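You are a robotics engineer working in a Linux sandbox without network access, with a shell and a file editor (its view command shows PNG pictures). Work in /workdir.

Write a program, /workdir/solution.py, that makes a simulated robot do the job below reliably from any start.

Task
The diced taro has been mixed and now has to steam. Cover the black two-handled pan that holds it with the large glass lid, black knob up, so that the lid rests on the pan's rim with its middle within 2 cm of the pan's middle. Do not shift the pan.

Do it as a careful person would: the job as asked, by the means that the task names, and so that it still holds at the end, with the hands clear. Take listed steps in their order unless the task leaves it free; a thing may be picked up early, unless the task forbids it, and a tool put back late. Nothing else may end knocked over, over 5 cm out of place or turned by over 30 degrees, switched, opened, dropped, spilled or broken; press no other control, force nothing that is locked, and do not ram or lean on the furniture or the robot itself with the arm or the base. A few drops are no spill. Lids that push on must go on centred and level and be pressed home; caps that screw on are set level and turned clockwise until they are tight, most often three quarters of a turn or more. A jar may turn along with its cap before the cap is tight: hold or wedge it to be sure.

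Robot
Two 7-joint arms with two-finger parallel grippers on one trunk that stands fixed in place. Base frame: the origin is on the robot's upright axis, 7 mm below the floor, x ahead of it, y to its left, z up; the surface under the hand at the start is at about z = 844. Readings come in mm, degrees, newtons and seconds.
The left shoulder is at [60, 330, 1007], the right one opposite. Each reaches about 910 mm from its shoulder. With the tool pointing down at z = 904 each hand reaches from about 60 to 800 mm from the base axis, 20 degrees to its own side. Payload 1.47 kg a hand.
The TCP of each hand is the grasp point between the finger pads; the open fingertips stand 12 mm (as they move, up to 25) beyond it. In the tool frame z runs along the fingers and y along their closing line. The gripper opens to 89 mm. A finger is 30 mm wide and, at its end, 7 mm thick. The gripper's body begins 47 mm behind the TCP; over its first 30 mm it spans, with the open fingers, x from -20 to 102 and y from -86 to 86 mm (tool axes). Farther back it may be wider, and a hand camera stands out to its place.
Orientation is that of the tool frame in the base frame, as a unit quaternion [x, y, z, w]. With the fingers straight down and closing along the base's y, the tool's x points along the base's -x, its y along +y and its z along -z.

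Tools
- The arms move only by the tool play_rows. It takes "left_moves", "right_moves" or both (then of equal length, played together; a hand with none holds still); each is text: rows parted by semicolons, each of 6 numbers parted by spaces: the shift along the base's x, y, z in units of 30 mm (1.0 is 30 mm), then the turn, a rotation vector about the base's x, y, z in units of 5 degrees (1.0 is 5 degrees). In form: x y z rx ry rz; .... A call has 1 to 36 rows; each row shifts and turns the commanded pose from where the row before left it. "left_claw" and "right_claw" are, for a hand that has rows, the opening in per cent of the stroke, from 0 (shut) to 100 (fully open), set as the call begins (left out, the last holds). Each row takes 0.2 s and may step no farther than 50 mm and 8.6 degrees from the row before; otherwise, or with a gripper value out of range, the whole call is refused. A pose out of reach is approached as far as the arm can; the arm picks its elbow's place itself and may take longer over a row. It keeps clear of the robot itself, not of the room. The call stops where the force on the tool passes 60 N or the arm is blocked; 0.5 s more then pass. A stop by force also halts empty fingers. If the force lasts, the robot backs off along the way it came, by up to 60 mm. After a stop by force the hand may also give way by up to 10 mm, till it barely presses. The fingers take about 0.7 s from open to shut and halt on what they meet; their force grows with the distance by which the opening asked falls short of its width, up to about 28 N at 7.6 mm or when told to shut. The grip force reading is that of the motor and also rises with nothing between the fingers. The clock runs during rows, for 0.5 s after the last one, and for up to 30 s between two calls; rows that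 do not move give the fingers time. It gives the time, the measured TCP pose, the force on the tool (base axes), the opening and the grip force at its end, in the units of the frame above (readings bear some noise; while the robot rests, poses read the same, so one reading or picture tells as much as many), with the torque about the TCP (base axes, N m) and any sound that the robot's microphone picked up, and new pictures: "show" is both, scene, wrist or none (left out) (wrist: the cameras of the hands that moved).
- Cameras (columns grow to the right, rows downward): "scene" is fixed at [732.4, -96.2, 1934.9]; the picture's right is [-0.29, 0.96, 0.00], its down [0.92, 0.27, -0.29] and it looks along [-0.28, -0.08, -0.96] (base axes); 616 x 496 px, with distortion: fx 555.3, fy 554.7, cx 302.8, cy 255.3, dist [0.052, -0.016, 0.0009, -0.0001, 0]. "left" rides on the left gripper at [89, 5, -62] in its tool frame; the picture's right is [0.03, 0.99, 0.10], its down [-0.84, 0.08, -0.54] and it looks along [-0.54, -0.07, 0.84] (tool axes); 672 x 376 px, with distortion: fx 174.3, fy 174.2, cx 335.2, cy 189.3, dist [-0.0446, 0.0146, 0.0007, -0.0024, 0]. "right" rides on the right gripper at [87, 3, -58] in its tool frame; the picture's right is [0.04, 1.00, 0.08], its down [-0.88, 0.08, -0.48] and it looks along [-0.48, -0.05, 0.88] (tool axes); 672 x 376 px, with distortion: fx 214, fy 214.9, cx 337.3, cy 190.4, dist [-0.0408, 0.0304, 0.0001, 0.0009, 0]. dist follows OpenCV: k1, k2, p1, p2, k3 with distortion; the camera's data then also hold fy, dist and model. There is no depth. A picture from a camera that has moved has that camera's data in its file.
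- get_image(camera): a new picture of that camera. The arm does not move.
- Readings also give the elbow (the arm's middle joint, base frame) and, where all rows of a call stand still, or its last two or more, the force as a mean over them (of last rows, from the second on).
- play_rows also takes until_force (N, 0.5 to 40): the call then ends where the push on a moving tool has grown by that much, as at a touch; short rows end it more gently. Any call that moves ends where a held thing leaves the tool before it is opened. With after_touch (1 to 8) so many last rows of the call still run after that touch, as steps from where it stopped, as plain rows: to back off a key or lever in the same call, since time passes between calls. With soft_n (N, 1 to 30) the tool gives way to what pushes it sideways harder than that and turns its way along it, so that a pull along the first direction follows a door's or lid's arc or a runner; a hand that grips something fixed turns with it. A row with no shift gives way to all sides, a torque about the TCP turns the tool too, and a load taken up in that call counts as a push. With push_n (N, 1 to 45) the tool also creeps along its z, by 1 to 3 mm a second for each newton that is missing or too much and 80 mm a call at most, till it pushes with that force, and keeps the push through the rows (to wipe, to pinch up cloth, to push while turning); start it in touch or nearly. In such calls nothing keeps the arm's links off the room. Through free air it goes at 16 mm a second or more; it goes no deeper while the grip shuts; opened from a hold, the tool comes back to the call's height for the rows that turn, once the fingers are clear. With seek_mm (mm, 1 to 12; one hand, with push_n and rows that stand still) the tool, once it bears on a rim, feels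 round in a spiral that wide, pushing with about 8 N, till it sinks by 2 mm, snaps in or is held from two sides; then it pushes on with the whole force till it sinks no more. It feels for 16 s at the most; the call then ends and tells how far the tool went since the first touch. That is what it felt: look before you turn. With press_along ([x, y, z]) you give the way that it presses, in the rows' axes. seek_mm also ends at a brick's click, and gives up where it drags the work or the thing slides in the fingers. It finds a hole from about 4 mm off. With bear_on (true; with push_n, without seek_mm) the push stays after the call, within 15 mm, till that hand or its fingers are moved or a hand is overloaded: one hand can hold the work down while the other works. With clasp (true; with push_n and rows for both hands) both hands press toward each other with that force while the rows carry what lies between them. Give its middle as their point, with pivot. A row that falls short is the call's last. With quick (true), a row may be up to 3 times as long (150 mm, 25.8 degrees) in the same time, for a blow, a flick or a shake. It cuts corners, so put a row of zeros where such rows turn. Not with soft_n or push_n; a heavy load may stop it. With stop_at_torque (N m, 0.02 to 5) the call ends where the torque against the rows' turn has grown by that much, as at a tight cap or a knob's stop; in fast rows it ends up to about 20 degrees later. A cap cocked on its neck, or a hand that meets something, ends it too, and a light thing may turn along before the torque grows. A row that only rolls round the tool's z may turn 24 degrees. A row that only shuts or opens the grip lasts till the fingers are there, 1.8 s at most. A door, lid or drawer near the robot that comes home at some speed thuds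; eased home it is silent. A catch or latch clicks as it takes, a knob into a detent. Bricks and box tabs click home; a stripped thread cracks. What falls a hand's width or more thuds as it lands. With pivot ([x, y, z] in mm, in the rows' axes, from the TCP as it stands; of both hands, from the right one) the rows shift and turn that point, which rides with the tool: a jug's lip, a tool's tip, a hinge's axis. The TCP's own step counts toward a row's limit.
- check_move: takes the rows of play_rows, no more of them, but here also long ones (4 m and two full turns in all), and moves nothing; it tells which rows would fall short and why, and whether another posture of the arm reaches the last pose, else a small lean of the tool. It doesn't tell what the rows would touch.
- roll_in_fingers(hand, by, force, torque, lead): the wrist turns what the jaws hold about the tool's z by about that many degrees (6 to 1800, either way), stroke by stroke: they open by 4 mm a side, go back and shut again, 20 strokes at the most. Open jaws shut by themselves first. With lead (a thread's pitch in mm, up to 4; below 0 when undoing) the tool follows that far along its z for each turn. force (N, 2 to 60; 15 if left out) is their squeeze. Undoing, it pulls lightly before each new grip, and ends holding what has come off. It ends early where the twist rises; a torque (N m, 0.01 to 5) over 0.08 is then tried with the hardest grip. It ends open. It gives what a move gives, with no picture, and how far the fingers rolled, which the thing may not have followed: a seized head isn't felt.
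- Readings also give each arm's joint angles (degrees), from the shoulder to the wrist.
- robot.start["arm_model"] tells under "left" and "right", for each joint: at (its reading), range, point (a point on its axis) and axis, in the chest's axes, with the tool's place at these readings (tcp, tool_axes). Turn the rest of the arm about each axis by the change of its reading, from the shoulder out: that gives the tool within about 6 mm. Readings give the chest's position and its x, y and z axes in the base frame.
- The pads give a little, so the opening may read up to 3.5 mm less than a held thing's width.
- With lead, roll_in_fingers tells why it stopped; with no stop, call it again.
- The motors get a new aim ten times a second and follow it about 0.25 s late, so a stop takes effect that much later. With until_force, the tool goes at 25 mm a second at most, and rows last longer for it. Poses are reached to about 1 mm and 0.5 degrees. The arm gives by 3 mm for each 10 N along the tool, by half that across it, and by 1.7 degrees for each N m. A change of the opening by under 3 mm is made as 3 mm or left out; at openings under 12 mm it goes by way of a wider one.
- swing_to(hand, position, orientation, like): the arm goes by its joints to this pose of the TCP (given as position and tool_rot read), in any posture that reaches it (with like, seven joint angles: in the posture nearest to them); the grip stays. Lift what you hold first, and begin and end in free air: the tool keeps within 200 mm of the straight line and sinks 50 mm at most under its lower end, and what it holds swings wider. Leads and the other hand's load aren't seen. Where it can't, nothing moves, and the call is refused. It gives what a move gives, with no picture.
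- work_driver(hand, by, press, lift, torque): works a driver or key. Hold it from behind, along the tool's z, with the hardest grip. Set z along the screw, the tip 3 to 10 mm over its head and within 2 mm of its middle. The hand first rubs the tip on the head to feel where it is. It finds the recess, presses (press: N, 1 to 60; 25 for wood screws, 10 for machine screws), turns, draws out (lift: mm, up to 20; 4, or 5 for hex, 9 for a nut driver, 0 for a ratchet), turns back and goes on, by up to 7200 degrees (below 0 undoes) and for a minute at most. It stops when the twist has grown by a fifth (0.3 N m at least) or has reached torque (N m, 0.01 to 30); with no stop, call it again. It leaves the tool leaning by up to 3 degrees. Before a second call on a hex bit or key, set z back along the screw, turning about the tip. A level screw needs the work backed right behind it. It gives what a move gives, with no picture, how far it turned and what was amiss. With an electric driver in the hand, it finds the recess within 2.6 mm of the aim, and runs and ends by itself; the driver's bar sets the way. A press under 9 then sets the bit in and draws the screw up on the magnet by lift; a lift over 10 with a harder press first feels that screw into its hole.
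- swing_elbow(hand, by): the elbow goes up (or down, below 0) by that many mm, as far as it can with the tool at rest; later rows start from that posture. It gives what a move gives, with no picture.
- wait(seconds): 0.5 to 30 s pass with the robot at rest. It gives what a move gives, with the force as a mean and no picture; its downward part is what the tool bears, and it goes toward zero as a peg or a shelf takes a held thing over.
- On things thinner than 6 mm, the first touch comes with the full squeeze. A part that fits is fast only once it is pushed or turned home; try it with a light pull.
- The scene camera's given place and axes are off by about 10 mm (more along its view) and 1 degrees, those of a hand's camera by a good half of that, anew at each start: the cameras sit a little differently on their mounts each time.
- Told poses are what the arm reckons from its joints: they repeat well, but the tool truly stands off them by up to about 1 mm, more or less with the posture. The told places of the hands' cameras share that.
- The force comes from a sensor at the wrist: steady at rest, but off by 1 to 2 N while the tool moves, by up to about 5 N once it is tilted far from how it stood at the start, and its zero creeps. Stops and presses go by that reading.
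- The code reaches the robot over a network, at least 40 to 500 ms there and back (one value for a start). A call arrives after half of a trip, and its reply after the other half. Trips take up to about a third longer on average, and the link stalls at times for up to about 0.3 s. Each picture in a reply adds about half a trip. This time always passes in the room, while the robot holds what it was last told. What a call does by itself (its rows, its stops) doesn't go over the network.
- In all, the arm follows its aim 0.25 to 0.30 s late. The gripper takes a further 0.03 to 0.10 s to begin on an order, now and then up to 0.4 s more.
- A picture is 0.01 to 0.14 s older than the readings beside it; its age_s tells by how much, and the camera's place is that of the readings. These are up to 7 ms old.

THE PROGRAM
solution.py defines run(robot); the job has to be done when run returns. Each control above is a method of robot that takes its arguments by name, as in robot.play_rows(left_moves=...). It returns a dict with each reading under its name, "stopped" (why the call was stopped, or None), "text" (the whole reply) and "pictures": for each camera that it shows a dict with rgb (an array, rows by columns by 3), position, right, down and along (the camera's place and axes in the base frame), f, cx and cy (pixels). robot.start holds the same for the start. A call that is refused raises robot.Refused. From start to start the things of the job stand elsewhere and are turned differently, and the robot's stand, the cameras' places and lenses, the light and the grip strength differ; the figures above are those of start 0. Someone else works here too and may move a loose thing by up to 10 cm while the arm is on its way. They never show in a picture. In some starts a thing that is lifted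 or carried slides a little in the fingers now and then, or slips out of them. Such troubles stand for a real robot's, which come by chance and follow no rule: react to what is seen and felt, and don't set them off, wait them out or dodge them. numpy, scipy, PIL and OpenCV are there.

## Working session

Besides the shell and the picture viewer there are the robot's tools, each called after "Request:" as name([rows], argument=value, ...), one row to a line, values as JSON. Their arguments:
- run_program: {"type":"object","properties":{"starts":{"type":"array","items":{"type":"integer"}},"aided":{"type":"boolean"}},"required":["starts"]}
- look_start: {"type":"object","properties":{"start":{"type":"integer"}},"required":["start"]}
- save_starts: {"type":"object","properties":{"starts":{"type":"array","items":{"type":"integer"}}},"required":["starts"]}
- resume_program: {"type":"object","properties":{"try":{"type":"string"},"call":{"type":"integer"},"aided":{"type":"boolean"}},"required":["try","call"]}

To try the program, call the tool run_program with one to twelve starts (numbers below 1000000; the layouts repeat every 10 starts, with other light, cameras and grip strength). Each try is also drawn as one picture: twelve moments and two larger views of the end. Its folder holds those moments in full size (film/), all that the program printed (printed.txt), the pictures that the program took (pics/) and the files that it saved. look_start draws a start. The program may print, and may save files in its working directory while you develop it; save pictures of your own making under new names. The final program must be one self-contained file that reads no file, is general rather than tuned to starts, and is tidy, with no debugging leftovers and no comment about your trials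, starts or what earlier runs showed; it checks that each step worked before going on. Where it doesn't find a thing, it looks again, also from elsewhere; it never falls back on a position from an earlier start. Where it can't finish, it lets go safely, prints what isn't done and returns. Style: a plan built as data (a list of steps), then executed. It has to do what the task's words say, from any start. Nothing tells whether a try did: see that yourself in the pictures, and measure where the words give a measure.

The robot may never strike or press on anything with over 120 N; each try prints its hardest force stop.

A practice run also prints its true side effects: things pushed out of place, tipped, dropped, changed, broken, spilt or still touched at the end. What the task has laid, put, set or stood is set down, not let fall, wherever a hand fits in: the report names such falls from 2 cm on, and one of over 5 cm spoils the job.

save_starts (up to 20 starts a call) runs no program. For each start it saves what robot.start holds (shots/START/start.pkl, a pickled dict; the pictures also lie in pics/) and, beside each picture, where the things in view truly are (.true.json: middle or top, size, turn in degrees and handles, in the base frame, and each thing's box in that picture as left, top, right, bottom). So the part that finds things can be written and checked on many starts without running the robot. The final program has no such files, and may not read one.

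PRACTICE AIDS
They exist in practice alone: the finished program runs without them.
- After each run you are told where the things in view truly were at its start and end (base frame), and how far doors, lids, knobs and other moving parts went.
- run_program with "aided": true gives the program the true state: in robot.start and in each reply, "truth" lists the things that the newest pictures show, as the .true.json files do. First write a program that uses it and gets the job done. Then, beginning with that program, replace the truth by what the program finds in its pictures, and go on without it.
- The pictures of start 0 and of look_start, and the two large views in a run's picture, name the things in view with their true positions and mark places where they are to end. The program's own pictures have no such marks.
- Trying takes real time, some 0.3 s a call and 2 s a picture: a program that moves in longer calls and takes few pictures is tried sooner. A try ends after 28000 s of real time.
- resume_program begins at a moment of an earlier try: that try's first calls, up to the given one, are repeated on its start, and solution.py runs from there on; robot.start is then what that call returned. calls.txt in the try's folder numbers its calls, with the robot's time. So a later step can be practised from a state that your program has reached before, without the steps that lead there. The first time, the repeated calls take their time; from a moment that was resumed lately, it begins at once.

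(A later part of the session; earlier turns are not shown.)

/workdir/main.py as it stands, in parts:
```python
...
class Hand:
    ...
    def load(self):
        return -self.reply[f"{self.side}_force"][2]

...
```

View /workdir/runs/010_start48/film.png

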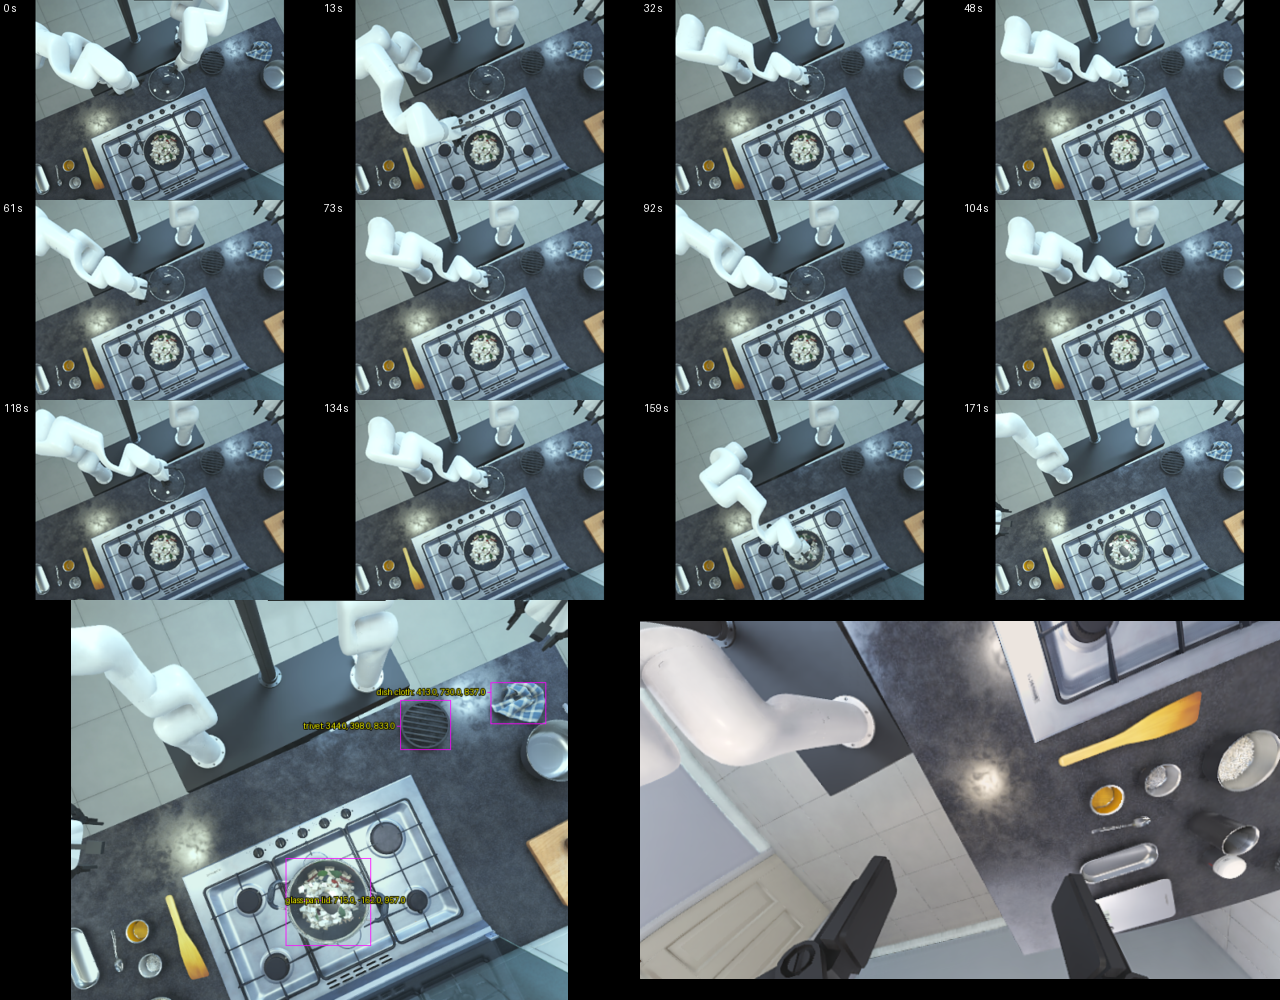

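View /workdir/runs/010_start41/film.png

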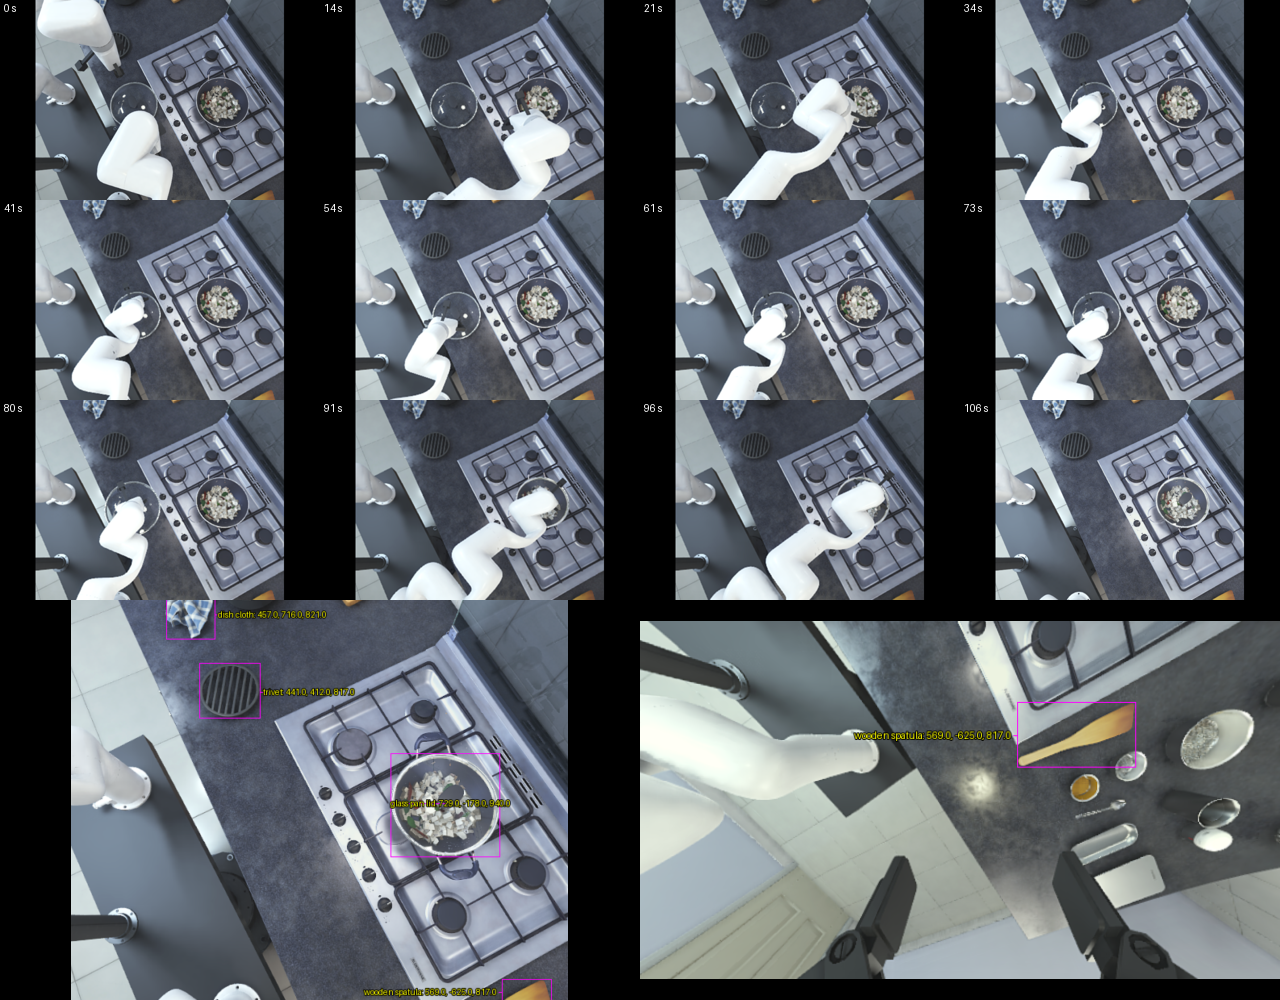

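```bash
cd /workdir && for s in 41 44 45 48; do echo "== $s"; cut -c1-170 runs/010_start$s/calls.txt | head -70; ls runs/010_start$s/pics | grep png | tr '\n' ' '; echo; done; cat mos.py
```

```text
== 41
1 8.7 s play_rows
2 14.1 s play_rows
3 21.0 s play_rows
4 25.0 s play_rows
5 28.6 s play_rows
6 31.2 s play_rows
7 34.1 s play_rows
8 35.8 s play_rows
9 41.4 s play_rows
10 42.8 s play_rows
11 44.2 s play_rows
12 46.4 s play_rows
13 48.6 s play_rows
14 51.2 s play_rows
15 53.7 s play_rows
16 60.8 s play_rows
17 62.5 s play_rows
18 68.0 s play_rows
19 69.5 s play_rows
20 70.9 s play_rows
21 73.1 s play_rows
22 76.1 s play_rows
23 79.7 s play_rows
24 84.7 s play_rows
25 91.1 s play_rows
26 94.1 s play_rows
27 96.3 s play_rows
28 98.2 s play_rows
29 100.4 s play_rows
30 105.9 s play_rows
000_left.png 000_right.png 000_scene.png 003_right.png 005_right.png 007_right.png 008_right.png 010_right.png 011_right.png 017_right.png 021_right.png 022_right.png 024_right.png 030_right.png 031_right.png 033_right.png 034_right.png 036_right.png 038_right.png 043_right.png 044_right.png 
== 44
1 8.1 s play_rows
2 13.8 s play_rows
3 20.8 s play_rows
4 25.0 s play_rows
5 28.9 s play_rows
6 31.6 s play_rows
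7 35.4 s play_rows
8 37.2 s play_rows
9 43.0 s play_rows
10 44.5 s play_rows
11 46.0 s play_rows
12 48.2 s play_rows
13 50.5 s play_rows
14 53.8 s play_rows
15 56.3 s play_rows
16 60.3 s play_rows
17 62.1 s play_rows
18 67.7 s play_rows
19 69.3 s play_rows
20 70.8 s play_rows
21 73.1 s play_rows
22 76.4 s play_rows
23 80.2 s play_rows
24 86.0 s play_rows
25 92.6 s play_rows
26 95.7 s play_rows
27 98.0 s play_rows
28 99.9 s play_rows
29 102.3 s play_rows
30 107.7 s play_rows
000_left.png 000_right.png 000_scene.png 003_right.png 005_right.png 007_right.png 008_right.png 010_right.png 011_right.png 017_right.png 021_right.png 023_right.png 024_right.png 030_right.png 031_right.png 033_right.png 034_right.png 036_right.png 038_right.png 043_right.png 044_right.png 
== 45
1 8.2 s play_rows
2 13.4 s play_rows
3 20.4 s play_rows
4 24.5 s play_rows
5 28.3 s play_rows
6 31.0 s play_rows
7 33.4 s play_rows
8 35.2 s play_rows
9 40.3 s play_rows
10 41.9 s play_rows
11 43.4 s play_rows
12 45.8 s play_rows
13 48.8 s play_rows
14 51.7 s play_rows
15 53.6 s play_rows
16 55.9 s play_rows
17 58.1 s play_rows
18 60.6 s play_rows
19 63.7 s play_rows
20 66.0 s play_rows
21 67.8 s play_rows
22 73.0 s play_rows
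23 74.5 s play_rows
24 75.9 s play_rows
25 78.3 s play_rows
26 81.3 s play_rows
27 85.0 s play_rows
28 90.2 s play_rows
29 96.6 s play_rows
30 99.6 s play_rows
31 101.9 s play_rows
32 104.0 s play_rows
33 106.4 s play_rows
34 112.1 s play_rows
000_left.png 000_right.png 000_scene.png 003_right.png 005_right.png 007_right.png 008_right.png 010_right.png 011_right.png 017_right.png 018_right.png 020_right.png 021_right.png 027_right.png 028_right.png 030_right.png 035_right.png 036_right.png 038_right.png 039_right.png 041_right.png 043_right.png 048_right.png 049_right.png 
== 48
1 7.8 s play_rows
2 13.1 s play_rows
3 19.6 s play_rows
4 23.6 s play_rows
5 27.1 s play_rows
6 29.6 s play_rows
7 32.1 s play_rows
8 33.6 s play_rows
9 39.2 s play_rows
10 40.6 s play_rows
11 41.9 s play_rows
12 44.0 s play_rows
13 47.7 s play_rows
14 50.0 s play_rows
15 51.3 s play_rows
16 54.1 s play_rows
17 56.8 s play_rows
18 58.9 s play_rows
19 61.3 s play_rows
20 63.9 s play_rows
21 66.2 s play_rows
22 67.7 s play_rows
23 73.3 s play_rows
24 74.7 s play_rows
25 75.9 s play_rows
26 78.0 s play_rows
27 81.0 s play_rows
28 83.3 s play_rows
29 84.6 s play_rows
30 86.0 s play_rows
31 87.9 s play_rows
32 90.0 s play_rows
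33 92.5 s play_rows
34 95.1 s play_rows
35 97.2 s play_rows
36 98.6 s play_rows
37 104.2 s play_rows
38 105.5 s play_rows
39 106.8 s play_rows
40 108.6 s play_rows
41 111.5 s play_rows
42 114.3 s play_rows
43 115.9 s play_rows
44 118.0 s play_rows
45 120.0 s play_rows
46 122.3 s play_rows
47 124.9 s play_rows
48 127.3 s play_rows
49 128.8 s play_rows
50 134.3 s play_rows
51 135.6 s play_rows
52 136.9 s play_rows
53 138.9 s play_rows
54 141.7 s play_rows
55 145.2 s play_rows
56 150.4 s play_rows
57 156.6 s play_rows
58 159.5 s play_rows
59 161.6 s play_rows
60 163.4 s play_rows
61 165.5 s play_rows
62 170.8 s play_rows
000_left.png 000_right.png 000_scene.png 003_right.png 005_right.png 007_right.png 008_right.png 010_right.png 011_right.png 017_right.png 018_right.png 019_right.png 027_right.png 029_right.png 030_right.png 036_right.png 037_right.png 038_right.png 046_right.png 048_right.png 049_right.png 055_right.png 056_right.png 057_right.png 059_right.png 064_right.png 065_right.png 067_right.png 072_right.png 073_right.png 074_right.png 076_right.png 077_right.png 079_right.png 083_right.png 084_right.png 
import sys,cv2,numpy as np
out,n=sys.argv[1],int(sys.argv[2]);ims=[cv2.imread(f) for f in sys.argv[3:]]
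H=max(i.shape[0] for i in ims);W=max(i.shape[1] for i in ims)
ims=[cv2.copyMakeBorder(i,0,H-i.shape[0],0,W-i.shape[1],0) for i in ims]
while len(ims)%n: ims.append(ims[0]*0)
cv2.imwrite(out,np.vstack([np.hstack(ims[i:i+n]) for i in range(0,len(ims),n)]))
```

```bash
cd /workdir && python3 mos.py /tmp/m_false.png 2 runs/010_start41/pics/011_right.png runs/010_start41/pics/017_right.png runs/010_start41/pics/024_right.png runs/010_start41/pics/030_right.png runs/010_start44/pics/011_right.png runs/010_start44/pics/017_right.png runs/010_start44/pics/024_right.png runs/010_start44/pics/030_right.png; cat runs/010_start41/pics/017_right.json; echo; cat runs/010_start41/pics/030_right.json; echo; cat runs/010_start44/pics/017_right.json; echo; cat runs/010_start44/pics/030_right.json; cat wrap.py
```

```text
{"position": [378.5, 109.1, 965.0], "right": [0.9775, -0.2061, -0.0437], "down": [-0.2029, -0.9768, 0.0685], "along": [-0.0568, -0.058, -0.9967], "f": 186.0, "cx": 344.4, "cy": 184.3, "fy": 185.9, "dist": [-0.0475, 0.0178, 0.0013, 0.0012, 0], "model": "radial", "age_s": 0.028}
{"position": [362.0, 54.2, 966.3], "right": [0.9832, -0.1754, -0.0508], "down": [-0.172, -0.983, 0.0644], "along": [-0.0612, -0.0546, -0.9967], "f": 186.0, "cx": 344.4, "cy": 184.3, "fy": 185.9, "dist": [-0.0475, 0.0178, 0.0013, 0.0012, 0], "model": "radial", "age_s": 0.031}
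{"position": [354.1, -13.1, 980.3], "right": [0.995, 0.092, 0.0386], "down": [0.0877, -0.9909, 0.1021], "along": [0.0477, -0.0981, -0.994], "f": 198.5, "cx": 347.6, "cy": 180.3, "fy": 198.7, "dist": [-0.0208, 0.0188, -0.0005, 0.0013, 0], "model": "radial", "age_s": 0.025}
{"position": [354.8, -66.0, 981.7], "right": [0.992, 0.1185, 0.0426], "down": [0.1133, -0.9877, 0.1075], "along": [0.0548, -0.1018, -0.9933], "f": 198.5, "cx": 347.6, "cy": 180.3, "fy": 198.7, "dist": [-0.0208, 0.0188, -0.0005, 0.0013, 0], "model": "radial", "age_s": 0.037}

_run = run
def run(robot):
    import pickle
    log = []
    fm = lambda r: r and ' '.join('%.1f' % v for v in [*r.centre, r.radius, r.tilt])
    class R:
        start = robot.start; Refused = robot.Refused
        def __getattr__(s, n):
            def f(**k):
                r = getattr(robot, n)(**k); log.append((n, k, r)); return r
            return f
    def wrapped(step):
        def act(job):
            try: step.action(job)
            finally:
                T = {}
                for n, k, r in log:
                    if n == 'STEP': continue
                    tr = r.get('truth') or []
                    for t in (tr['things'] if isinstance(tr, dict) else tr): T[t['name']] = t
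                L = T.get('glass pan lid'); h = job.hand
                print('%-10s t%.0f lid[%s] h%s pan[%s] tcp%s op%.0f F%.1f' % (step.name[:10], h.reply['time'], fm(job.lid), job.heading and round(job.heading), fm(job.pan), h.position.round().astype(int).tolist(), h.opening, h.load), L and (L['centre'], L['yaw'], L['tilt']) or '', file=open('notes.txt','a'))
                log.append(('STEP', step.name, dict(mount=h.mount, lid=job.lid and vars(job.lid), pan=job.pan and vars(job.pan))))
        return step._replace(action=act)
    PLAN[:] = [wrapped(s) for s in PLAN]
    try: _run(R())
    finally: pickle.dump([('start', {}, robot.start)] + log, open('log.pkl', 'wb'))
```

View /tmp/m_false.png

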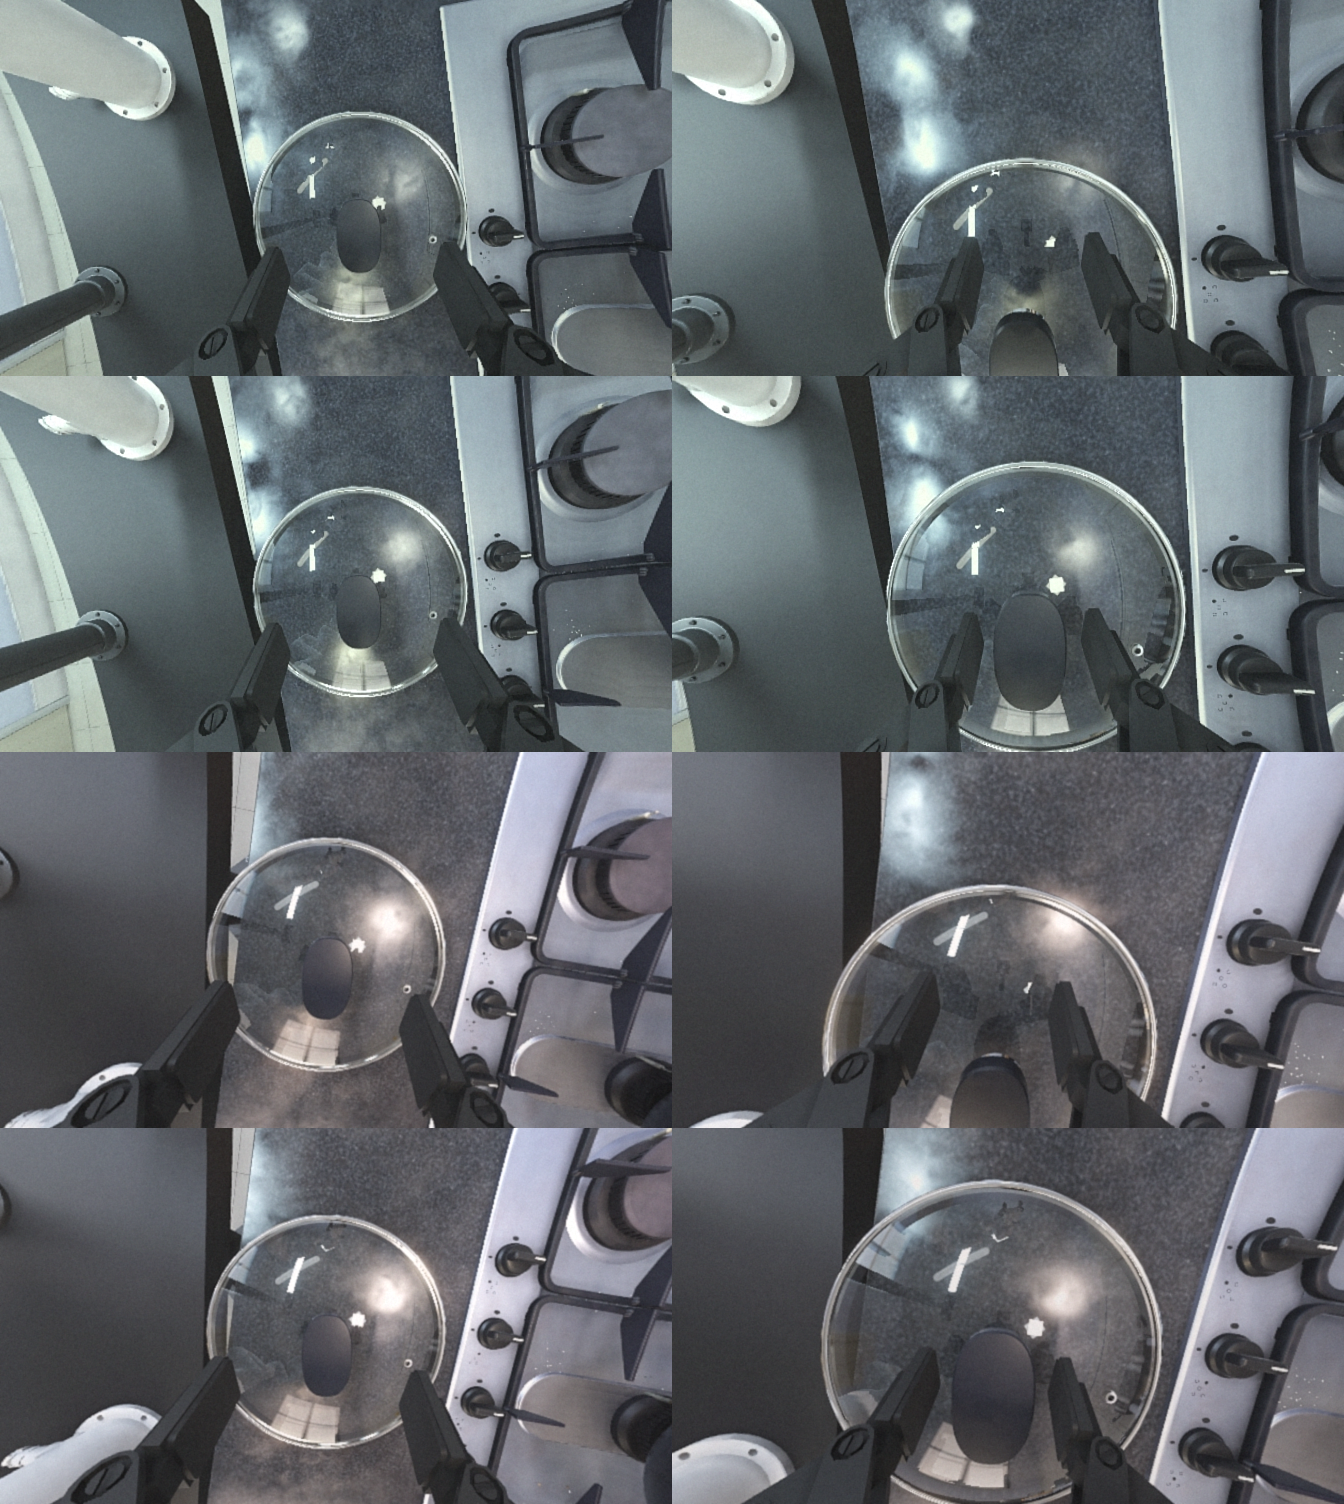

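Request:
run_program(starts=[1370,24851,305572,77713,918234,5605,640086,12997,488128,730419])

```text
start 1370: the program ran to its end; ended at 77 s after 21 calls; force stops 0; side effects: none; picture: runs/011_start1370/film.png
truly, at the start (base frame, mm): glass pan lid middle [336.0, -26.0, 877.0], turned -78.0 degrees; rim of the kadai top [729.0, -227.0, 947.0], turned -172.0 degrees; middle burner knob middle [493.0, -212.0, 860.0], turned to 0.0 degrees (shut 0.0, open 180.0); back right burner knob middle [488.0, -293.0, 860.0], turned to 0.0 degrees (shut 0.0, open 180.0); back left burner knob middle [497.0, -131.0, 860.0], turned to 0.0 degrees (shut 0.0, open 180.0); front right burner knob middle [484.0, -375.0, 860.0], turned to 0.0 degrees (shut 0.0, open 180.0); front left burner knob middle [501.0, -50.0, 860.0], turned to 0.0 degrees (shut 0.0, open 180.0); black kadai pan middle [729.0, -227.0, 921.0], turned -172.0 degrees; large burner cap middle [640.0, 36.0, 856.0], turned -93.0 degrees; medium burner cap middle [613.0, -475.0, 856.0], turned -93.0 degrees; trivet middle [358.0, 415.0, 853.0], turned -72.0 degrees; middle pan support middle [742.0, -225.0, 862.0], turned -93.0 degrees
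truly, at the end (base frame, mm): glass pan lid middle [728.0, -226.0, 979.0], turned -172.0 degrees; rim of the kadai top [729.0, -227.0, 947.0], turned -172.0 degrees; trivet middle [358.0, 415.0, 853.0], turned -72.0 degrees; dish cloth middle [427.0, 675.0, 857.0], its own corners [[405.0, 703.0, 845.0], [361.0, 638.0, 858.0], [396.0, 577.0, 847.0], [505.0, 679.0, 845.0]], 37% lying open; front right burner knob middle [484.0, -375.0, 860.0], turned to 0.0 degrees (shut 0.0, open 180.0); wooden spatula middle [556.0, -731.0, 853.0], turned -2.0 degrees; medium burner cap middle [613.0, -475.0, 856.0], turned -93.0 degrees; back right burner knob middle [488.0, -293.0, 860.0], turned to 0.0 degrees (shut 0.0, open 180.0); steel serving bowl middle [638.0, 653.0, 881.0], turned -93.0 degrees; steel cup of turmeric middle [532.0, -819.0, 862.0], turned -93.0 degrees
truly, parts that move: middle burner knob turns from 0 (shut) to 180 (open) degrees: 0 at the start, 0 to 0 on the way, 0 at the end; back right burner knob turns from 0 (shut) to 180 (open) degrees: 0 at the start, 0 to 0 on the way, 0 at the end; back left burner knob turns from 0 (shut) to 180 (open) degrees: 0 at the start, 0 to 0 on the way, 0 at the end; front right burner knob turns from 0 (shut) to 180 (open) degrees: 0 at the start, 0 to 0 on the way, 0 at the end; front left burner knob turns from 0 (shut) to 180 (open) degrees: 0 at the start, 0 to 0 on the way, 0 at the end; glass hob cover turns from 0 (shut) to 93 (open) degrees: 87.1 at the start, 87.1 to 87.1 on the way, 87.1 at the end
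The lid rests on the rim, 1 mm from the pan's middle.

start 24851: the program ran to its end; ended at 75 s after 21 calls; force stops 0; side effects: none; picture: runs/011_start24851/film.png
truly, at the start (base frame, mm): glass pan lid middle [366.0, 54.0, 840.0], turned -100.0 degrees; rim of the kadai top [729.0, -179.0, 908.0], turned 163.0 degrees; front left burner knob middle [516.0, 11.0, 824.0], turned to 0.0 degrees (shut 0.0, open 180.0); back left burner knob middle [510.0, -68.0, 824.0], turned to 0.0 degrees (shut 0.0, open 180.0); back right burner knob middle [499.0, -226.0, 824.0], turned to 0.0 degrees (shut 0.0, open 180.0); large burner cap middle [654.0, 93.0, 820.0], turned -93.0 degrees; middle burner knob middle [505.0, -147.0, 824.0], turned to 0.0 degrees (shut 0.0, open 180.0); front right burner knob middle [493.0, -305.0, 824.0], turned to 0.0 degrees (shut 0.0, open 180.0); trivet middle [441.0, 412.0, 817.0], turned -126.0 degrees
truly, at the end (base frame, mm): glass pan lid middle [729.0, -179.0, 940.0], turned -167.0 degrees; trivet middle [441.0, 412.0, 817.0], turned -126.0 degrees; dish cloth middle [457.0, 716.0, 821.0], its own corners [[436.0, 744.0, 810.0], [392.0, 682.0, 822.0], [425.0, 622.0, 811.0], [533.0, 719.0, 810.0]], 37% lying open; wooden spatula middle [569.0, -625.0, 817.0], turned -10.0 degrees; steel cup of turmeric middle [532.0, -737.0, 826.0], turned -94.0 degrees
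truly, parts that move: front left burner knob turns from 0 (shut) to 180 (open) degrees: 0 at the start, 0 to 0 on the way, 0 at the end; back left burner knob turns from 0 (shut) to 180 (open) degrees: 0 at the start, 0 to 0 on the way, 0 at the end; back right burner knob turns from 0 (shut) to 180 (open) degrees: 0 at the start, 0 to 0 on the way, 0 at the end; middle burner knob turns from 0 (shut) to 180 (open) degrees: 0 at the start, 0 to 0 on the way, 0 at the end; front right burner knob turns from 0 (shut) to 180 (open) degrees: 0 at the start, 0 to 0 on the way, 0 at the end; glass hob cover turns from 0 (shut) to 93 (open) degrees: 87.2 at the start, 87.2 to 87.2 on the way, 87.2 at the end
The lid rests on the rim, 1 mm from the pan's middle.

start 305572: the program ran to its end; ended at 79 s after 21 calls; force stops 0; side effects: none; picture: runs/011_start305572/film.png
truly, at the start (base frame, mm): glass pan lid middle [352.0, 143.0, 875.0], turned 97.0 degrees; rim of the kadai top [756.0, -130.0, 945.0], turned -92.0 degrees; back right burner knob middle [516.0, -199.0, 858.0], turned to 0.0 degrees (shut 0.0, open 180.0); middle burner knob middle [520.0, -118.0, 858.0], turned to 0.0 degrees (shut 0.0, open 180.0); front right burner knob middle [511.0, -280.0, 858.0], turned to 0.0 degrees (shut 0.0, open 180.0); front left burner knob middle [530.0, 45.0, 858.0], turned to 0.0 degrees (shut 0.0, open 180.0); back left burner knob middle [525.0, -37.0, 858.0], turned to 0.0 degrees (shut 0.0, open 180.0); trivet middle [441.0, 453.0, 852.0], turned -33.0 degrees; large burner cap middle [669.0, 129.0, 855.0], turned -93.0 degrees
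truly, at the end (base frame, mm): glass pan lid middle [757.0, -130.0, 977.0], turned 17.0 degrees; trivet middle [441.0, 453.0, 852.0], turned -33.0 degrees; dish cloth middle [460.0, 767.0, 856.0], its own corners [[438.0, 796.0, 844.0], [394.0, 732.0, 857.0], [428.0, 670.0, 845.0], [538.0, 771.0, 844.0]], 37% lying open; wooden spatula middle [566.0, -604.0, 851.0], turned -8.0 degrees; steel cup of turmeric middle [556.0, -723.0, 861.0], turned -93.0 degrees; top drawer middle [431.0, -627.0, 732.0], slid to 0.0 (shut 0.0, open 454.0)
truly, parts that move: back right burner knob turns from 0 (shut) to 180 (open) degrees: 0 at the start, 0 to 0 on the way, 0 at the end; middle burner knob turns from 0 (shut) to 180 (open) degrees: 0 at the start, 0 to 0 on the way, 0 at the end; front right burner knob turns from 0 (shut) to 180 (open) degrees: 0 at the start, 0 to 0 on the way, 0 at the end; front left burner knob turns from 0 (shut) to 180 (open) degrees: 0 at the start, 0 to 0 on the way, 0 at the end; back left burner knob turns from 0 (shut) to 180 (open) degrees: 0 at the start, 0 to 0 on the way, 0 at the end; glass hob cover turns from 0 (shut) to 93 (open) degrees: 90.8 at the start, 90.8 to 90.8 on the way, 90.8 at the end; top drawer slides from 0 (shut) to 454 (open) mm: 0 at the start, 0 to 0 on the way, 0 at the end
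The lid rests on the rim, 0 mm from the pan's middle.

start 77713: the program ran to its end; ended at 78 s after 21 calls; force stops 0; side effects: none; picture: runs/011_start77713/film.png
truly, at the start (base frame, mm): glass pan lid middle [306.0, -9.0, 850.0], turned -6.0 degrees; rim of the kadai top [710.0, -62.0, 920.0], turned 17.0 degrees; back right burner knob middle [490.0, -149.0, 833.0], turned to 0.0 degrees (shut 0.0, open 180.0); middle burner knob middle [483.0, -68.0, 833.0], turned to 0.0 degrees (shut 0.0, open 180.0); front right burner knob middle [497.0, -229.0, 833.0], turned to 0.0 degrees (shut 0.0, open 180.0); back left burner knob middle [476.0, 12.0, 833.0], turned to 0.0 degrees (shut 0.0, open 180.0); front left burner knob middle [469.0, 92.0, 833.0], turned to 0.0 degrees (shut 0.0, open 180.0); black kadai pan middle [710.0, -62.0, 894.0], turned 17.0 degrees; large burner cap middle [594.0, 195.0, 830.0], turned -85.0 degrees; medium burner cap middle [636.0, -309.0, 830.0], turned -85.0 degrees
truly, at the end (base frame, mm): glass pan lid middle [709.0, -60.0, 952.0], turned 23.0 degrees; trivet middle [292.0, 487.0, 827.0], turned -43.0 degrees; dish cloth middle [298.0, 791.0, 831.0], its own corners [[273.0, 816.0, 819.0], [239.0, 747.0, 832.0], [281.0, 691.0, 821.0], [374.0, 806.0, 819.0]], 37% lying open; steel serving bowl middle [508.0, 799.0, 855.0], turned -85.0 degrees; steel cup of turmeric middle [603.0, -657.0, 836.0], turned -85.0 degrees
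truly, parts that move: back right burner knob turns from 0 (shut) to 180 (open) degrees: 0 at the start, 0 to 0 on the way, 0 at the end; middle burner knob turns from 0 (shut) to 180 (open) degrees: 0 at the start, 0 to 0 on the way, 0 at the end; front right burner knob turns from 0 (shut) to 180 (open) degrees: 0 at the start, 0 to 0 on the way, 0 at the end; back left burner knob turns from 0 (shut) to 180 (open) degrees: 0 at the start, 0 to 0 on the way, 0 at the end; front left burner knob turns from 0 (shut) to 180 (open) degrees: 0 at the start, 0 to 0 on the way, 0 at the end; glass hob cover turns from 0 (shut) to 93 (open) degrees: 89.3 at the start, 89.3 to 89.3 on the way, 89.3 at the end
The lid rests on the rim, 2 mm from the pan's middle.

start 918234: the program ran to its end; ended at 78 s after 21 calls; force stops 0; side effects: none; picture: runs/011_start918234/film.png
truly, at the start (base frame, mm): glass pan lid middle [351.0, -63.0, 861.0], turned -90.0 degrees; rim of the kadai top [760.0, -217.0, 930.0], turned 10.0 degrees; front right burner knob middle [512.0, -337.0, 844.0], turned to 0.0 degrees (shut 0.0, open 180.0); back right burner knob middle [519.0, -257.0, 844.0], turned to 0.0 degrees (shut 0.0, open 180.0); middle burner knob middle [525.0, -178.0, 844.0], turned to 0.0 degrees (shut 0.0, open 180.0); front left burner knob middle [539.0, -18.0, 844.0], turned to 0.0 degrees (shut 0.0, open 180.0); back left burner knob middle [532.0, -98.0, 844.0], turned to 0.0 degrees (shut 0.0, open 180.0); medium burner cap middle [635.0, -439.0, 841.0], turned -95.0 degrees; large burner cap middle [678.0, 62.0, 841.0], turned -95.0 degrees
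truly, at the end (base frame, mm): glass pan lid middle [758.0, -217.0, 962.0], turned -170.0 degrees; trivet middle [405.0, 415.0, 838.0], turned -120.0 degrees; dish cloth middle [489.0, 696.0, 842.0], its own corners [[469.0, 725.0, 830.0], [424.0, 662.0, 843.0], [456.0, 601.0, 831.0], [566.0, 698.0, 830.0]], 37% lying open; front right burner knob middle [512.0, -337.0, 844.0], turned to 0.0 degrees (shut 0.0, open 180.0); wooden spatula middle [596.0, -646.0, 837.0], turned -14.0 degrees; steel cup of turmeric middle [544.0, -775.0, 846.0], turned -95.0 degrees
truly, parts that move: front right burner knob turns from 0 (shut) to 180 (open) degrees: 0 at the start, 0 to 0 on the way, 0 at the end; back right burner knob turns from 0 (shut) to 180 (open) degrees: 0 at the start, 0 to 0 on the way, 0 at the end; middle burner knob turns from 0 (shut) to 180 (open) degrees: 0 at the start, 0 to 0 on the way, 0 at the end; front left burner knob turns from 0 (shut) to 180 (open) degrees: 0 at the start, 0 to 0 on the way, 0 at the end; back left burner knob turns from 0 (shut) to 180 (open) degrees: 0 at the start, 0 to 0 on the way, 0 at the end; glass hob cover turns from 0 (shut) to 93 (open) degrees: 93 at the start, 93 to 93 on the way, 93 at the end; oven door turns from 0 (shut) to 88 (open) degrees: -0 at the start, -0 to -0 on the way, -0 at the end
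The lid rests on the rim, 2 mm from the pan's middle.

start 5605: the program ran to its end; ended at 79 s after 21 calls; force stops 0; side effects: none; picture: runs/011_start5605/film.png
truly, at the start (base frame, mm): glass pan lid middle [367.0, 3.0, 833.0], turned 59.0 degrees; rim of the kadai top [737.0, -129.0, 901.0], turned -31.0 degrees; front left burner knob middle [516.0, 22.0, 817.0], turned to 0.0 degrees (shut 0.0, open 180.0); back left burner knob middle [518.0, -56.0, 817.0], turned to 0.0 degrees (shut 0.0, open 180.0); back right burner knob middle [521.0, -214.0, 817.0], turned to 0.0 degrees (shut 0.0, open 180.0); middle burner knob middle [520.0, -135.0, 817.0], turned to 0.0 degrees (shut 0.0, open 180.0); large burner cap middle [643.0, 120.0, 813.0], turned -88.0 degrees; trivet middle [365.0, 401.0, 810.0], turned -118.0 degrees; front right burner knob middle [523.0, -292.0, 817.0], turned to 0.0 degrees (shut 0.0, open 180.0)
truly, at the end (base frame, mm): glass pan lid middle [737.0, -129.0, 932.0], turned 14.0 degrees; trivet middle [365.0, 401.0, 810.0], turned -118.0 degrees; dish cloth middle [391.0, 714.0, 814.0], its own corners [[368.0, 740.0, 803.0], [331.0, 674.0, 815.0], [368.0, 618.0, 804.0], [466.0, 724.0, 803.0]], 37% lying open; steel serving bowl middle [596.0, 709.0, 838.0], turned -89.0 degrees
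truly, parts that move: front left burner knob turns from 0 (shut) to 180 (open) degrees: 0 at the start, 0 to 0 on the way, 0 at the end; back left burner knob turns from 0 (shut) to 180 (open) degrees: 0 at the start, 0 to 0 on the way, 0 at the end; back right burner knob turns from 0 (shut) to 180 (open) degrees: 0 at the start, 0 to 0 on the way, 0 at the end; middle burner knob turns from 0 (shut) to 180 (open) degrees: 0 at the start, 0 to 0 on the way, 0 at the end; front right burner knob turns from 0 (shut) to 180 (open) degrees: 0 at the start, 0 to 0 on the way, 0 at the end; glass hob cover turns from 0 (shut) to 93 (open) degrees: 86.6 at the start, 86.6 to 86.6 on the way, 86.6 at the end
The lid rests on the rim, 0 mm from the pan's middle.

start 640086: the program ran to its end; ended at 81 s after 21 calls; force stops 0; side effects: none; picture: runs/011_start640086/film.png
truly, at the start (base frame, mm): glass pan lid middle [372.0, 92.0, 883.0], turned -22.0 degrees; rim of the kadai top [773.0, -160.0, 954.0], turned -91.0 degrees; front left burner knob middle [552.0, 28.0, 866.0], turned to 0.0 degrees (shut 0.0, open 180.0); middle burner knob middle [536.0, -137.0, 866.0], turned to 0.0 degrees (shut 0.0, open 180.0); back right burner knob middle [528.0, -219.0, 866.0], turned to 0.0 degrees (shut 0.0, open 180.0); back left burner knob middle [544.0, -55.0, 866.0], turned to 0.0 degrees (shut 0.0, open 180.0); front right burner knob middle [520.0, -301.0, 866.0], turned to 0.0 degrees (shut 0.0, open 180.0); large burner cap middle [696.0, 108.0, 862.0], turned -96.0 degrees
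truly, at the end (base frame, mm): glass pan lid middle [774.0, -159.0, 987.0], turned 14.0 degrees; trivet middle [502.0, 518.0, 859.0], turned -106.0 degrees; dish cloth middle [508.0, 763.0, 863.0], its own corners [[488.0, 793.0, 851.0], [441.0, 730.0, 864.0], [473.0, 666.0, 852.0], [588.0, 764.0, 851.0]], 37% lying open; steel cup of turmeric middle [549.0, -752.0, 868.0], turned -96.0 degrees
truly, parts that move: front left burner knob turns from 0 (shut) to 180 (open) degrees: 0 at the start, 0 to 0 on the way, 0 at the end; middle burner knob turns from 0 (shut) to 180 (open) degrees: 0 at the start, 0 to 0 on the way, 0 at the end; back right burner knob turns from 0 (shut) to 180 (open) degrees: 0 at the start, 0 to 0 on the way, 0 at the end; back left burner knob turns from 0 (shut) to 180 (open) degrees: 0 at the start, 0 to 0 on the way, 0 at the end; front right burner knob turns from 0 (shut) to 180 (open) degrees: 0 at the start, 0 to 0 on the way, 0 at the end; glass hob cover turns from 0 (shut) to 93 (open) degrees: 86.9 at the start, 86.9 to 86.9 on the way, 86.9 at the end
The lid rests on the rim, 0 mm from the pan's middle.

start 12997: the program ran to its end; ended at 78 s after 21 calls; force stops 0; side effects: none; picture: runs/011_start12997/film.png
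truly, at the start (base frame, mm): glass pan lid middle [335.0, -11.0, 867.0], turned 157.0 degrees; rim of the kadai top [737.0, -77.0, 937.0], turned -140.0 degrees; front left burner knob middle [486.0, 83.0, 850.0], turned to 0.0 degrees (shut 0.0, open 180.0); back left burner knob middle [491.0, 2.0, 850.0], turned to 0.0 degrees (shut 0.0, open 180.0); back right burner knob middle [499.0, -161.0, 850.0], turned to 0.0 degrees (shut 0.0, open 180.0); front right burner knob middle [503.0, -243.0, 850.0], turned to 0.0 degrees (shut 0.0, open 180.0); middle burner knob middle [495.0, -80.0, 850.0], turned to 0.0 degrees (shut 0.0, open 180.0); large burner cap middle [610.0, 183.0, 846.0], turned -87.0 degrees; medium burner cap middle [642.0, -329.0, 846.0], turned -87.0 degrees
truly, at the end (base frame, mm): glass pan lid middle [737.0, -78.0, 969.0], turned -159.0 degrees; rim of the kadai top [737.0, -77.0, 937.0], turned -140.0 degrees; trivet middle [347.0, 483.0, 843.0], turned -33.0 degrees; dish cloth middle [337.0, 797.0, 847.0], its own corners [[312.0, 823.0, 835.0], [275.0, 754.0, 848.0], [316.0, 696.0, 837.0], [414.0, 809.0, 835.0]], 37% lying open; steel cup of turmeric middle [597.0, -680.0, 852.0], turned -87.0 degrees; wooden spatula middle [627.0, -545.0, 843.0], turned 0.0 degrees; steel serving bowl middle [549.0, 797.0, 871.0], turned -87.0 degrees
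truly, parts that move: front left burner knob turns from 0 (shut) to 180 (open) degrees: 0 at the start, 0 to 0 on the way, 0 at the end; back left burner knob turns from 0 (shut) to 180 (open) degrees: 0 at the start, 0 to 0 on the way, 0 at the end; back right burner knob turns from 0 (shut) to 180 (open) degrees: 0 at the start, 0 to 0 on the way, 0 at the end; front right burner knob turns from 0 (shut) to 180 (open) degrees: 0 at the start, 0 to 0 on the way, 0 at the end; middle burner knob turns from 0 (shut) to 180 (open) degrees: 0 at the start, 0 to 0 on the way, 0 at the end; glass hob cover turns from 0 (shut) to 93 (open) degrees: 87.3 at the start, 87.3 to 87.3 on the way, 87.3 at the end
The lid rests on the rim, 1 mm from the pan's middle.

start 488128: the program ran to its end; ended at 74 s after 21 calls; force stops 0; side effects: none; picture: runs/011_start488128/film.png
truly, at the start (base frame, mm): glass pan lid middle [332.0, 50.0, 856.0], turned 69.0 degrees; rim of the kadai top [715.0, -163.0, 925.0], turned 153.0 degrees; back right burner knob middle [490.0, -227.0, 839.0], turned to 0.0 degrees (shut 0.0, open 180.0); front right burner knob middle [487.0, -307.0, 839.0], turned to 0.0 degrees (shut 0.0, open 180.0); middle burner knob middle [493.0, -146.0, 839.0], turned to 0.0 degrees (shut 0.0, open 180.0); back left burner knob middle [496.0, -66.0, 839.0], turned to 0.0 degrees (shut 0.0, open 180.0); front left burner knob middle [499.0, 15.0, 839.0], turned to 0.0 degrees (shut 0.0, open 180.0); black kadai pan middle [715.0, -163.0, 900.0], turned 153.0 degrees; medium burner cap middle [616.0, -404.0, 836.0], turned -92.0 degrees; middle pan support middle [740.0, -155.0, 842.0], turned -92.0 degrees; large burner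 cap middle [634.0, 102.0, 836.0], turned -92.0 degrees
truly, at the end (base frame, mm): glass pan lid middle [715.0, -163.0, 957.0], turned 15.0 degrees; trivet middle [344.0, 398.0, 833.0], turned -127.0 degrees; dish cloth middle [413.0, 730.0, 837.0], its own corners [[391.0, 757.0, 825.0], [349.0, 693.0, 837.0], [384.0, 633.0, 826.0], [490.0, 735.0, 825.0]], 37% lying open
truly, parts that move: back right burner knob turns from 0 (shut) to 180 (open) degrees: 0 at the start, 0 to 0 on the way, 0 at the end; front right burner knob turns from 0 (shut) to 180 (open) degrees: 0 at the start, 0 to 0 on the way, 0 at the end; middle burner knob turns from 0 (shut) to 180 (open) degrees: 0 at the start, 0 to 0 on the way, 0 at the end; back left burner knob turns from 0 (shut) to 180 (open) degrees: 0 at the start, 0 to 0 on the way, 0 at the end; front left burner knob turns from 0 (shut) to 180 (open) degrees: 0 at the start, 0 to 0 on the way, 0 at the end; glass hob cover turns from 0 (shut) to 93 (open) degrees: 90.2 at the start, 90.2 to 90.2 on the way, 90.2 at the end
The lid rests on the rim, 1 mm from the pan's middle.

start 730419: the program ran to its end; ended at 82 s after 21 calls; force stops 0; side effects: none; picture: runs/011_start730419/film.png
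truly, at the start (base frame, mm): glass pan lid middle [366.0, -46.0, 856.0], turned -7.0 degrees; rim of the kadai top [763.0, -104.0, 924.0], turned 24.0 degrees; back right burner knob middle [536.0, -187.0, 839.0], turned to 0.0 degrees (shut 0.0, open 180.0); middle burner knob middle [528.0, -108.0, 839.0], turned to 0.0 degrees (shut 0.0, open 180.0); front left burner knob middle [512.0, 50.0, 839.0], turned to 0.0 degrees (shut 0.0, open 180.0); trivet middle [348.0, 310.0, 833.0], turned -109.0 degrees; front right burner knob middle [544.0, -266.0, 839.0], turned to 0.0 degrees (shut 0.0, open 180.0); back left burner knob middle [520.0, -29.0, 839.0], turned to 0.0 degrees (shut 0.0, open 180.0); large burner cap middle [633.0, 153.0, 836.0], turned -84.0 degrees
truly, at the end (base frame, mm): glass pan lid middle [763.0, -103.0, 956.0], turned 18.0 degrees; rim of the kadai top [763.0, -104.0, 924.0], turned 24.0 degrees; dish cloth middle [331.0, 736.0, 837.0], its own corners [[306.0, 761.0, 825.0], [273.0, 692.0, 837.0], [316.0, 638.0, 827.0], [405.0, 752.0, 825.0]], 37% lying open; trivet middle [348.0, 310.0, 833.0], turned -109.0 degrees; steel serving bowl middle [538.0, 748.0, 860.0], turned -84.0 degrees
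truly, parts that move: back right burner knob turns from 0 (shut) to 180 (open) degrees: 0 at the start, 0 to 0 on the way, 0 at the end; middle burner knob turns from 0 (shut) to 180 (open) degrees: 0 at the start, 0 to 0 on the way, 0 at the end; front left burner knob turns from 0 (shut) to 180 (open) degrees: 0 at the start, 0 to 0 on the way, 0 at the end; front right burner knob turns from 0 (shut) to 180 (open) degrees: 0 at the start, 0 to 0 on the way, 0 at the end; back left burner knob turns from 0 (shut) to 180 (open) degrees: 0 at the start, 0 to 0 on the way, 0 at the end; glass hob cover turns from 0 (shut) to 93 (open) degrees: 93 at the start, 93 to 93 on the way, 93 at the end
The lid rests on the rim, 0 mm from the pan's middle.
```

View /workdir/runs/011_start730419/film.png

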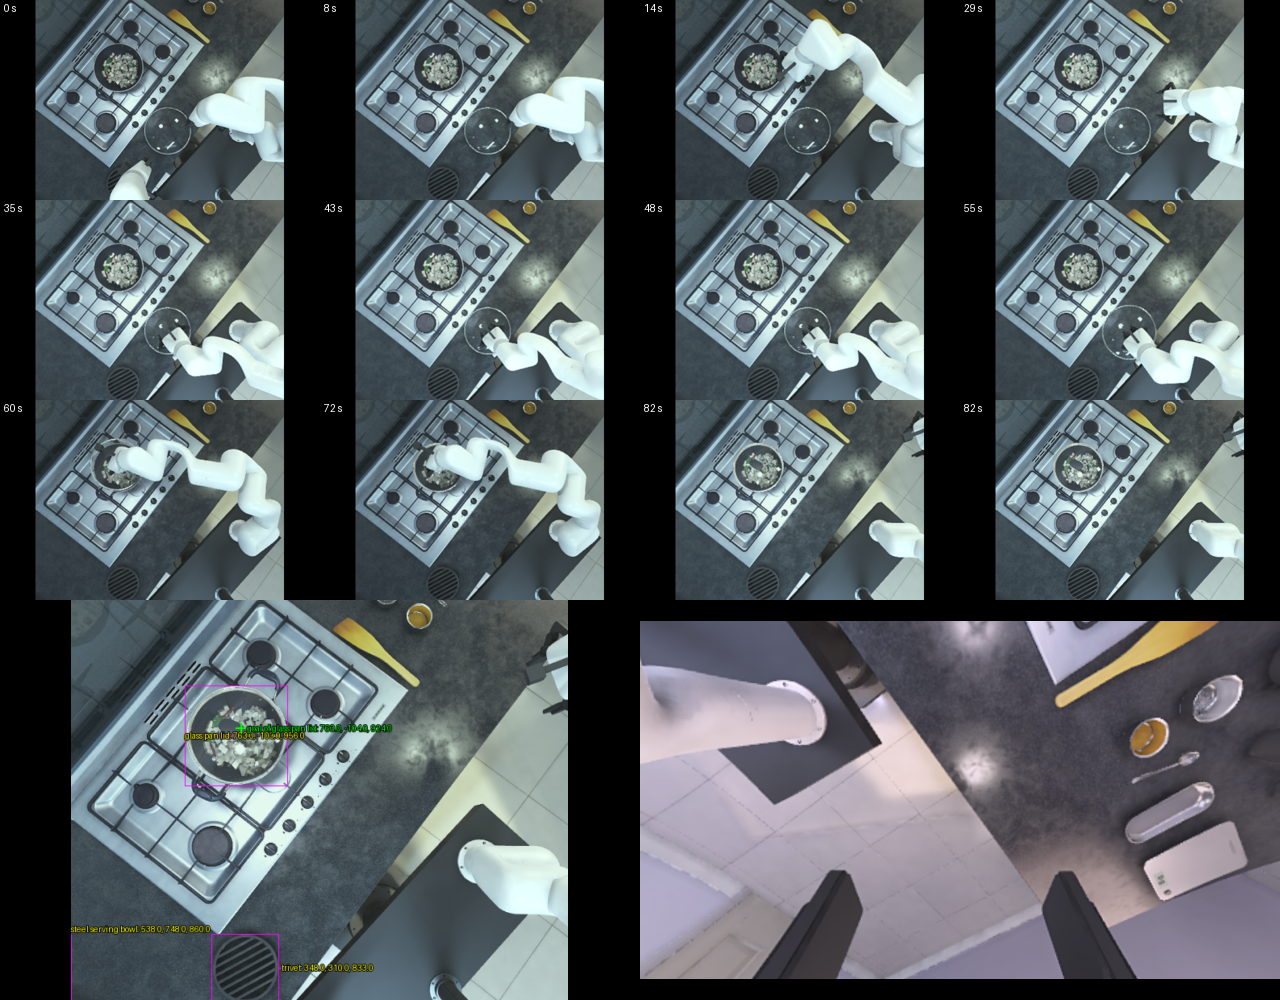

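```bash
cd /workdir && cmp main.py solution.py && echo same && python3 mos.py /tmp/m_slip.png 2 runs/010_start45/pics/020_right.png runs/010_start45/pics/021_right.png runs/010_start48/pics/057_right.png runs/010_start48/pics/059_right.png && for f in 010_start45/pics/018 010_start45/pics/020 010_start45/pics/021 010_start48/pics/056 010_start48/pics/057 010_start48/pics/059; do python3 -c "import json;print('$f',json.load(open('runs/${f}_right.json'))['position'])"; done
```

```text
same
010_start45/pics/018 [391.1, 53.0, 956.9]
010_start45/pics/020 [391.5, 53.2, 972.4]
010_start45/pics/021 [391.0, 52.7, 1091.5]
010_start48/pics/056 [350.8, 102.6, 977.8]
010_start48/pics/057 [351.1, 103.0, 992.8]
010_start48/pics/059 [350.1, 103.1, 1131.9]
```

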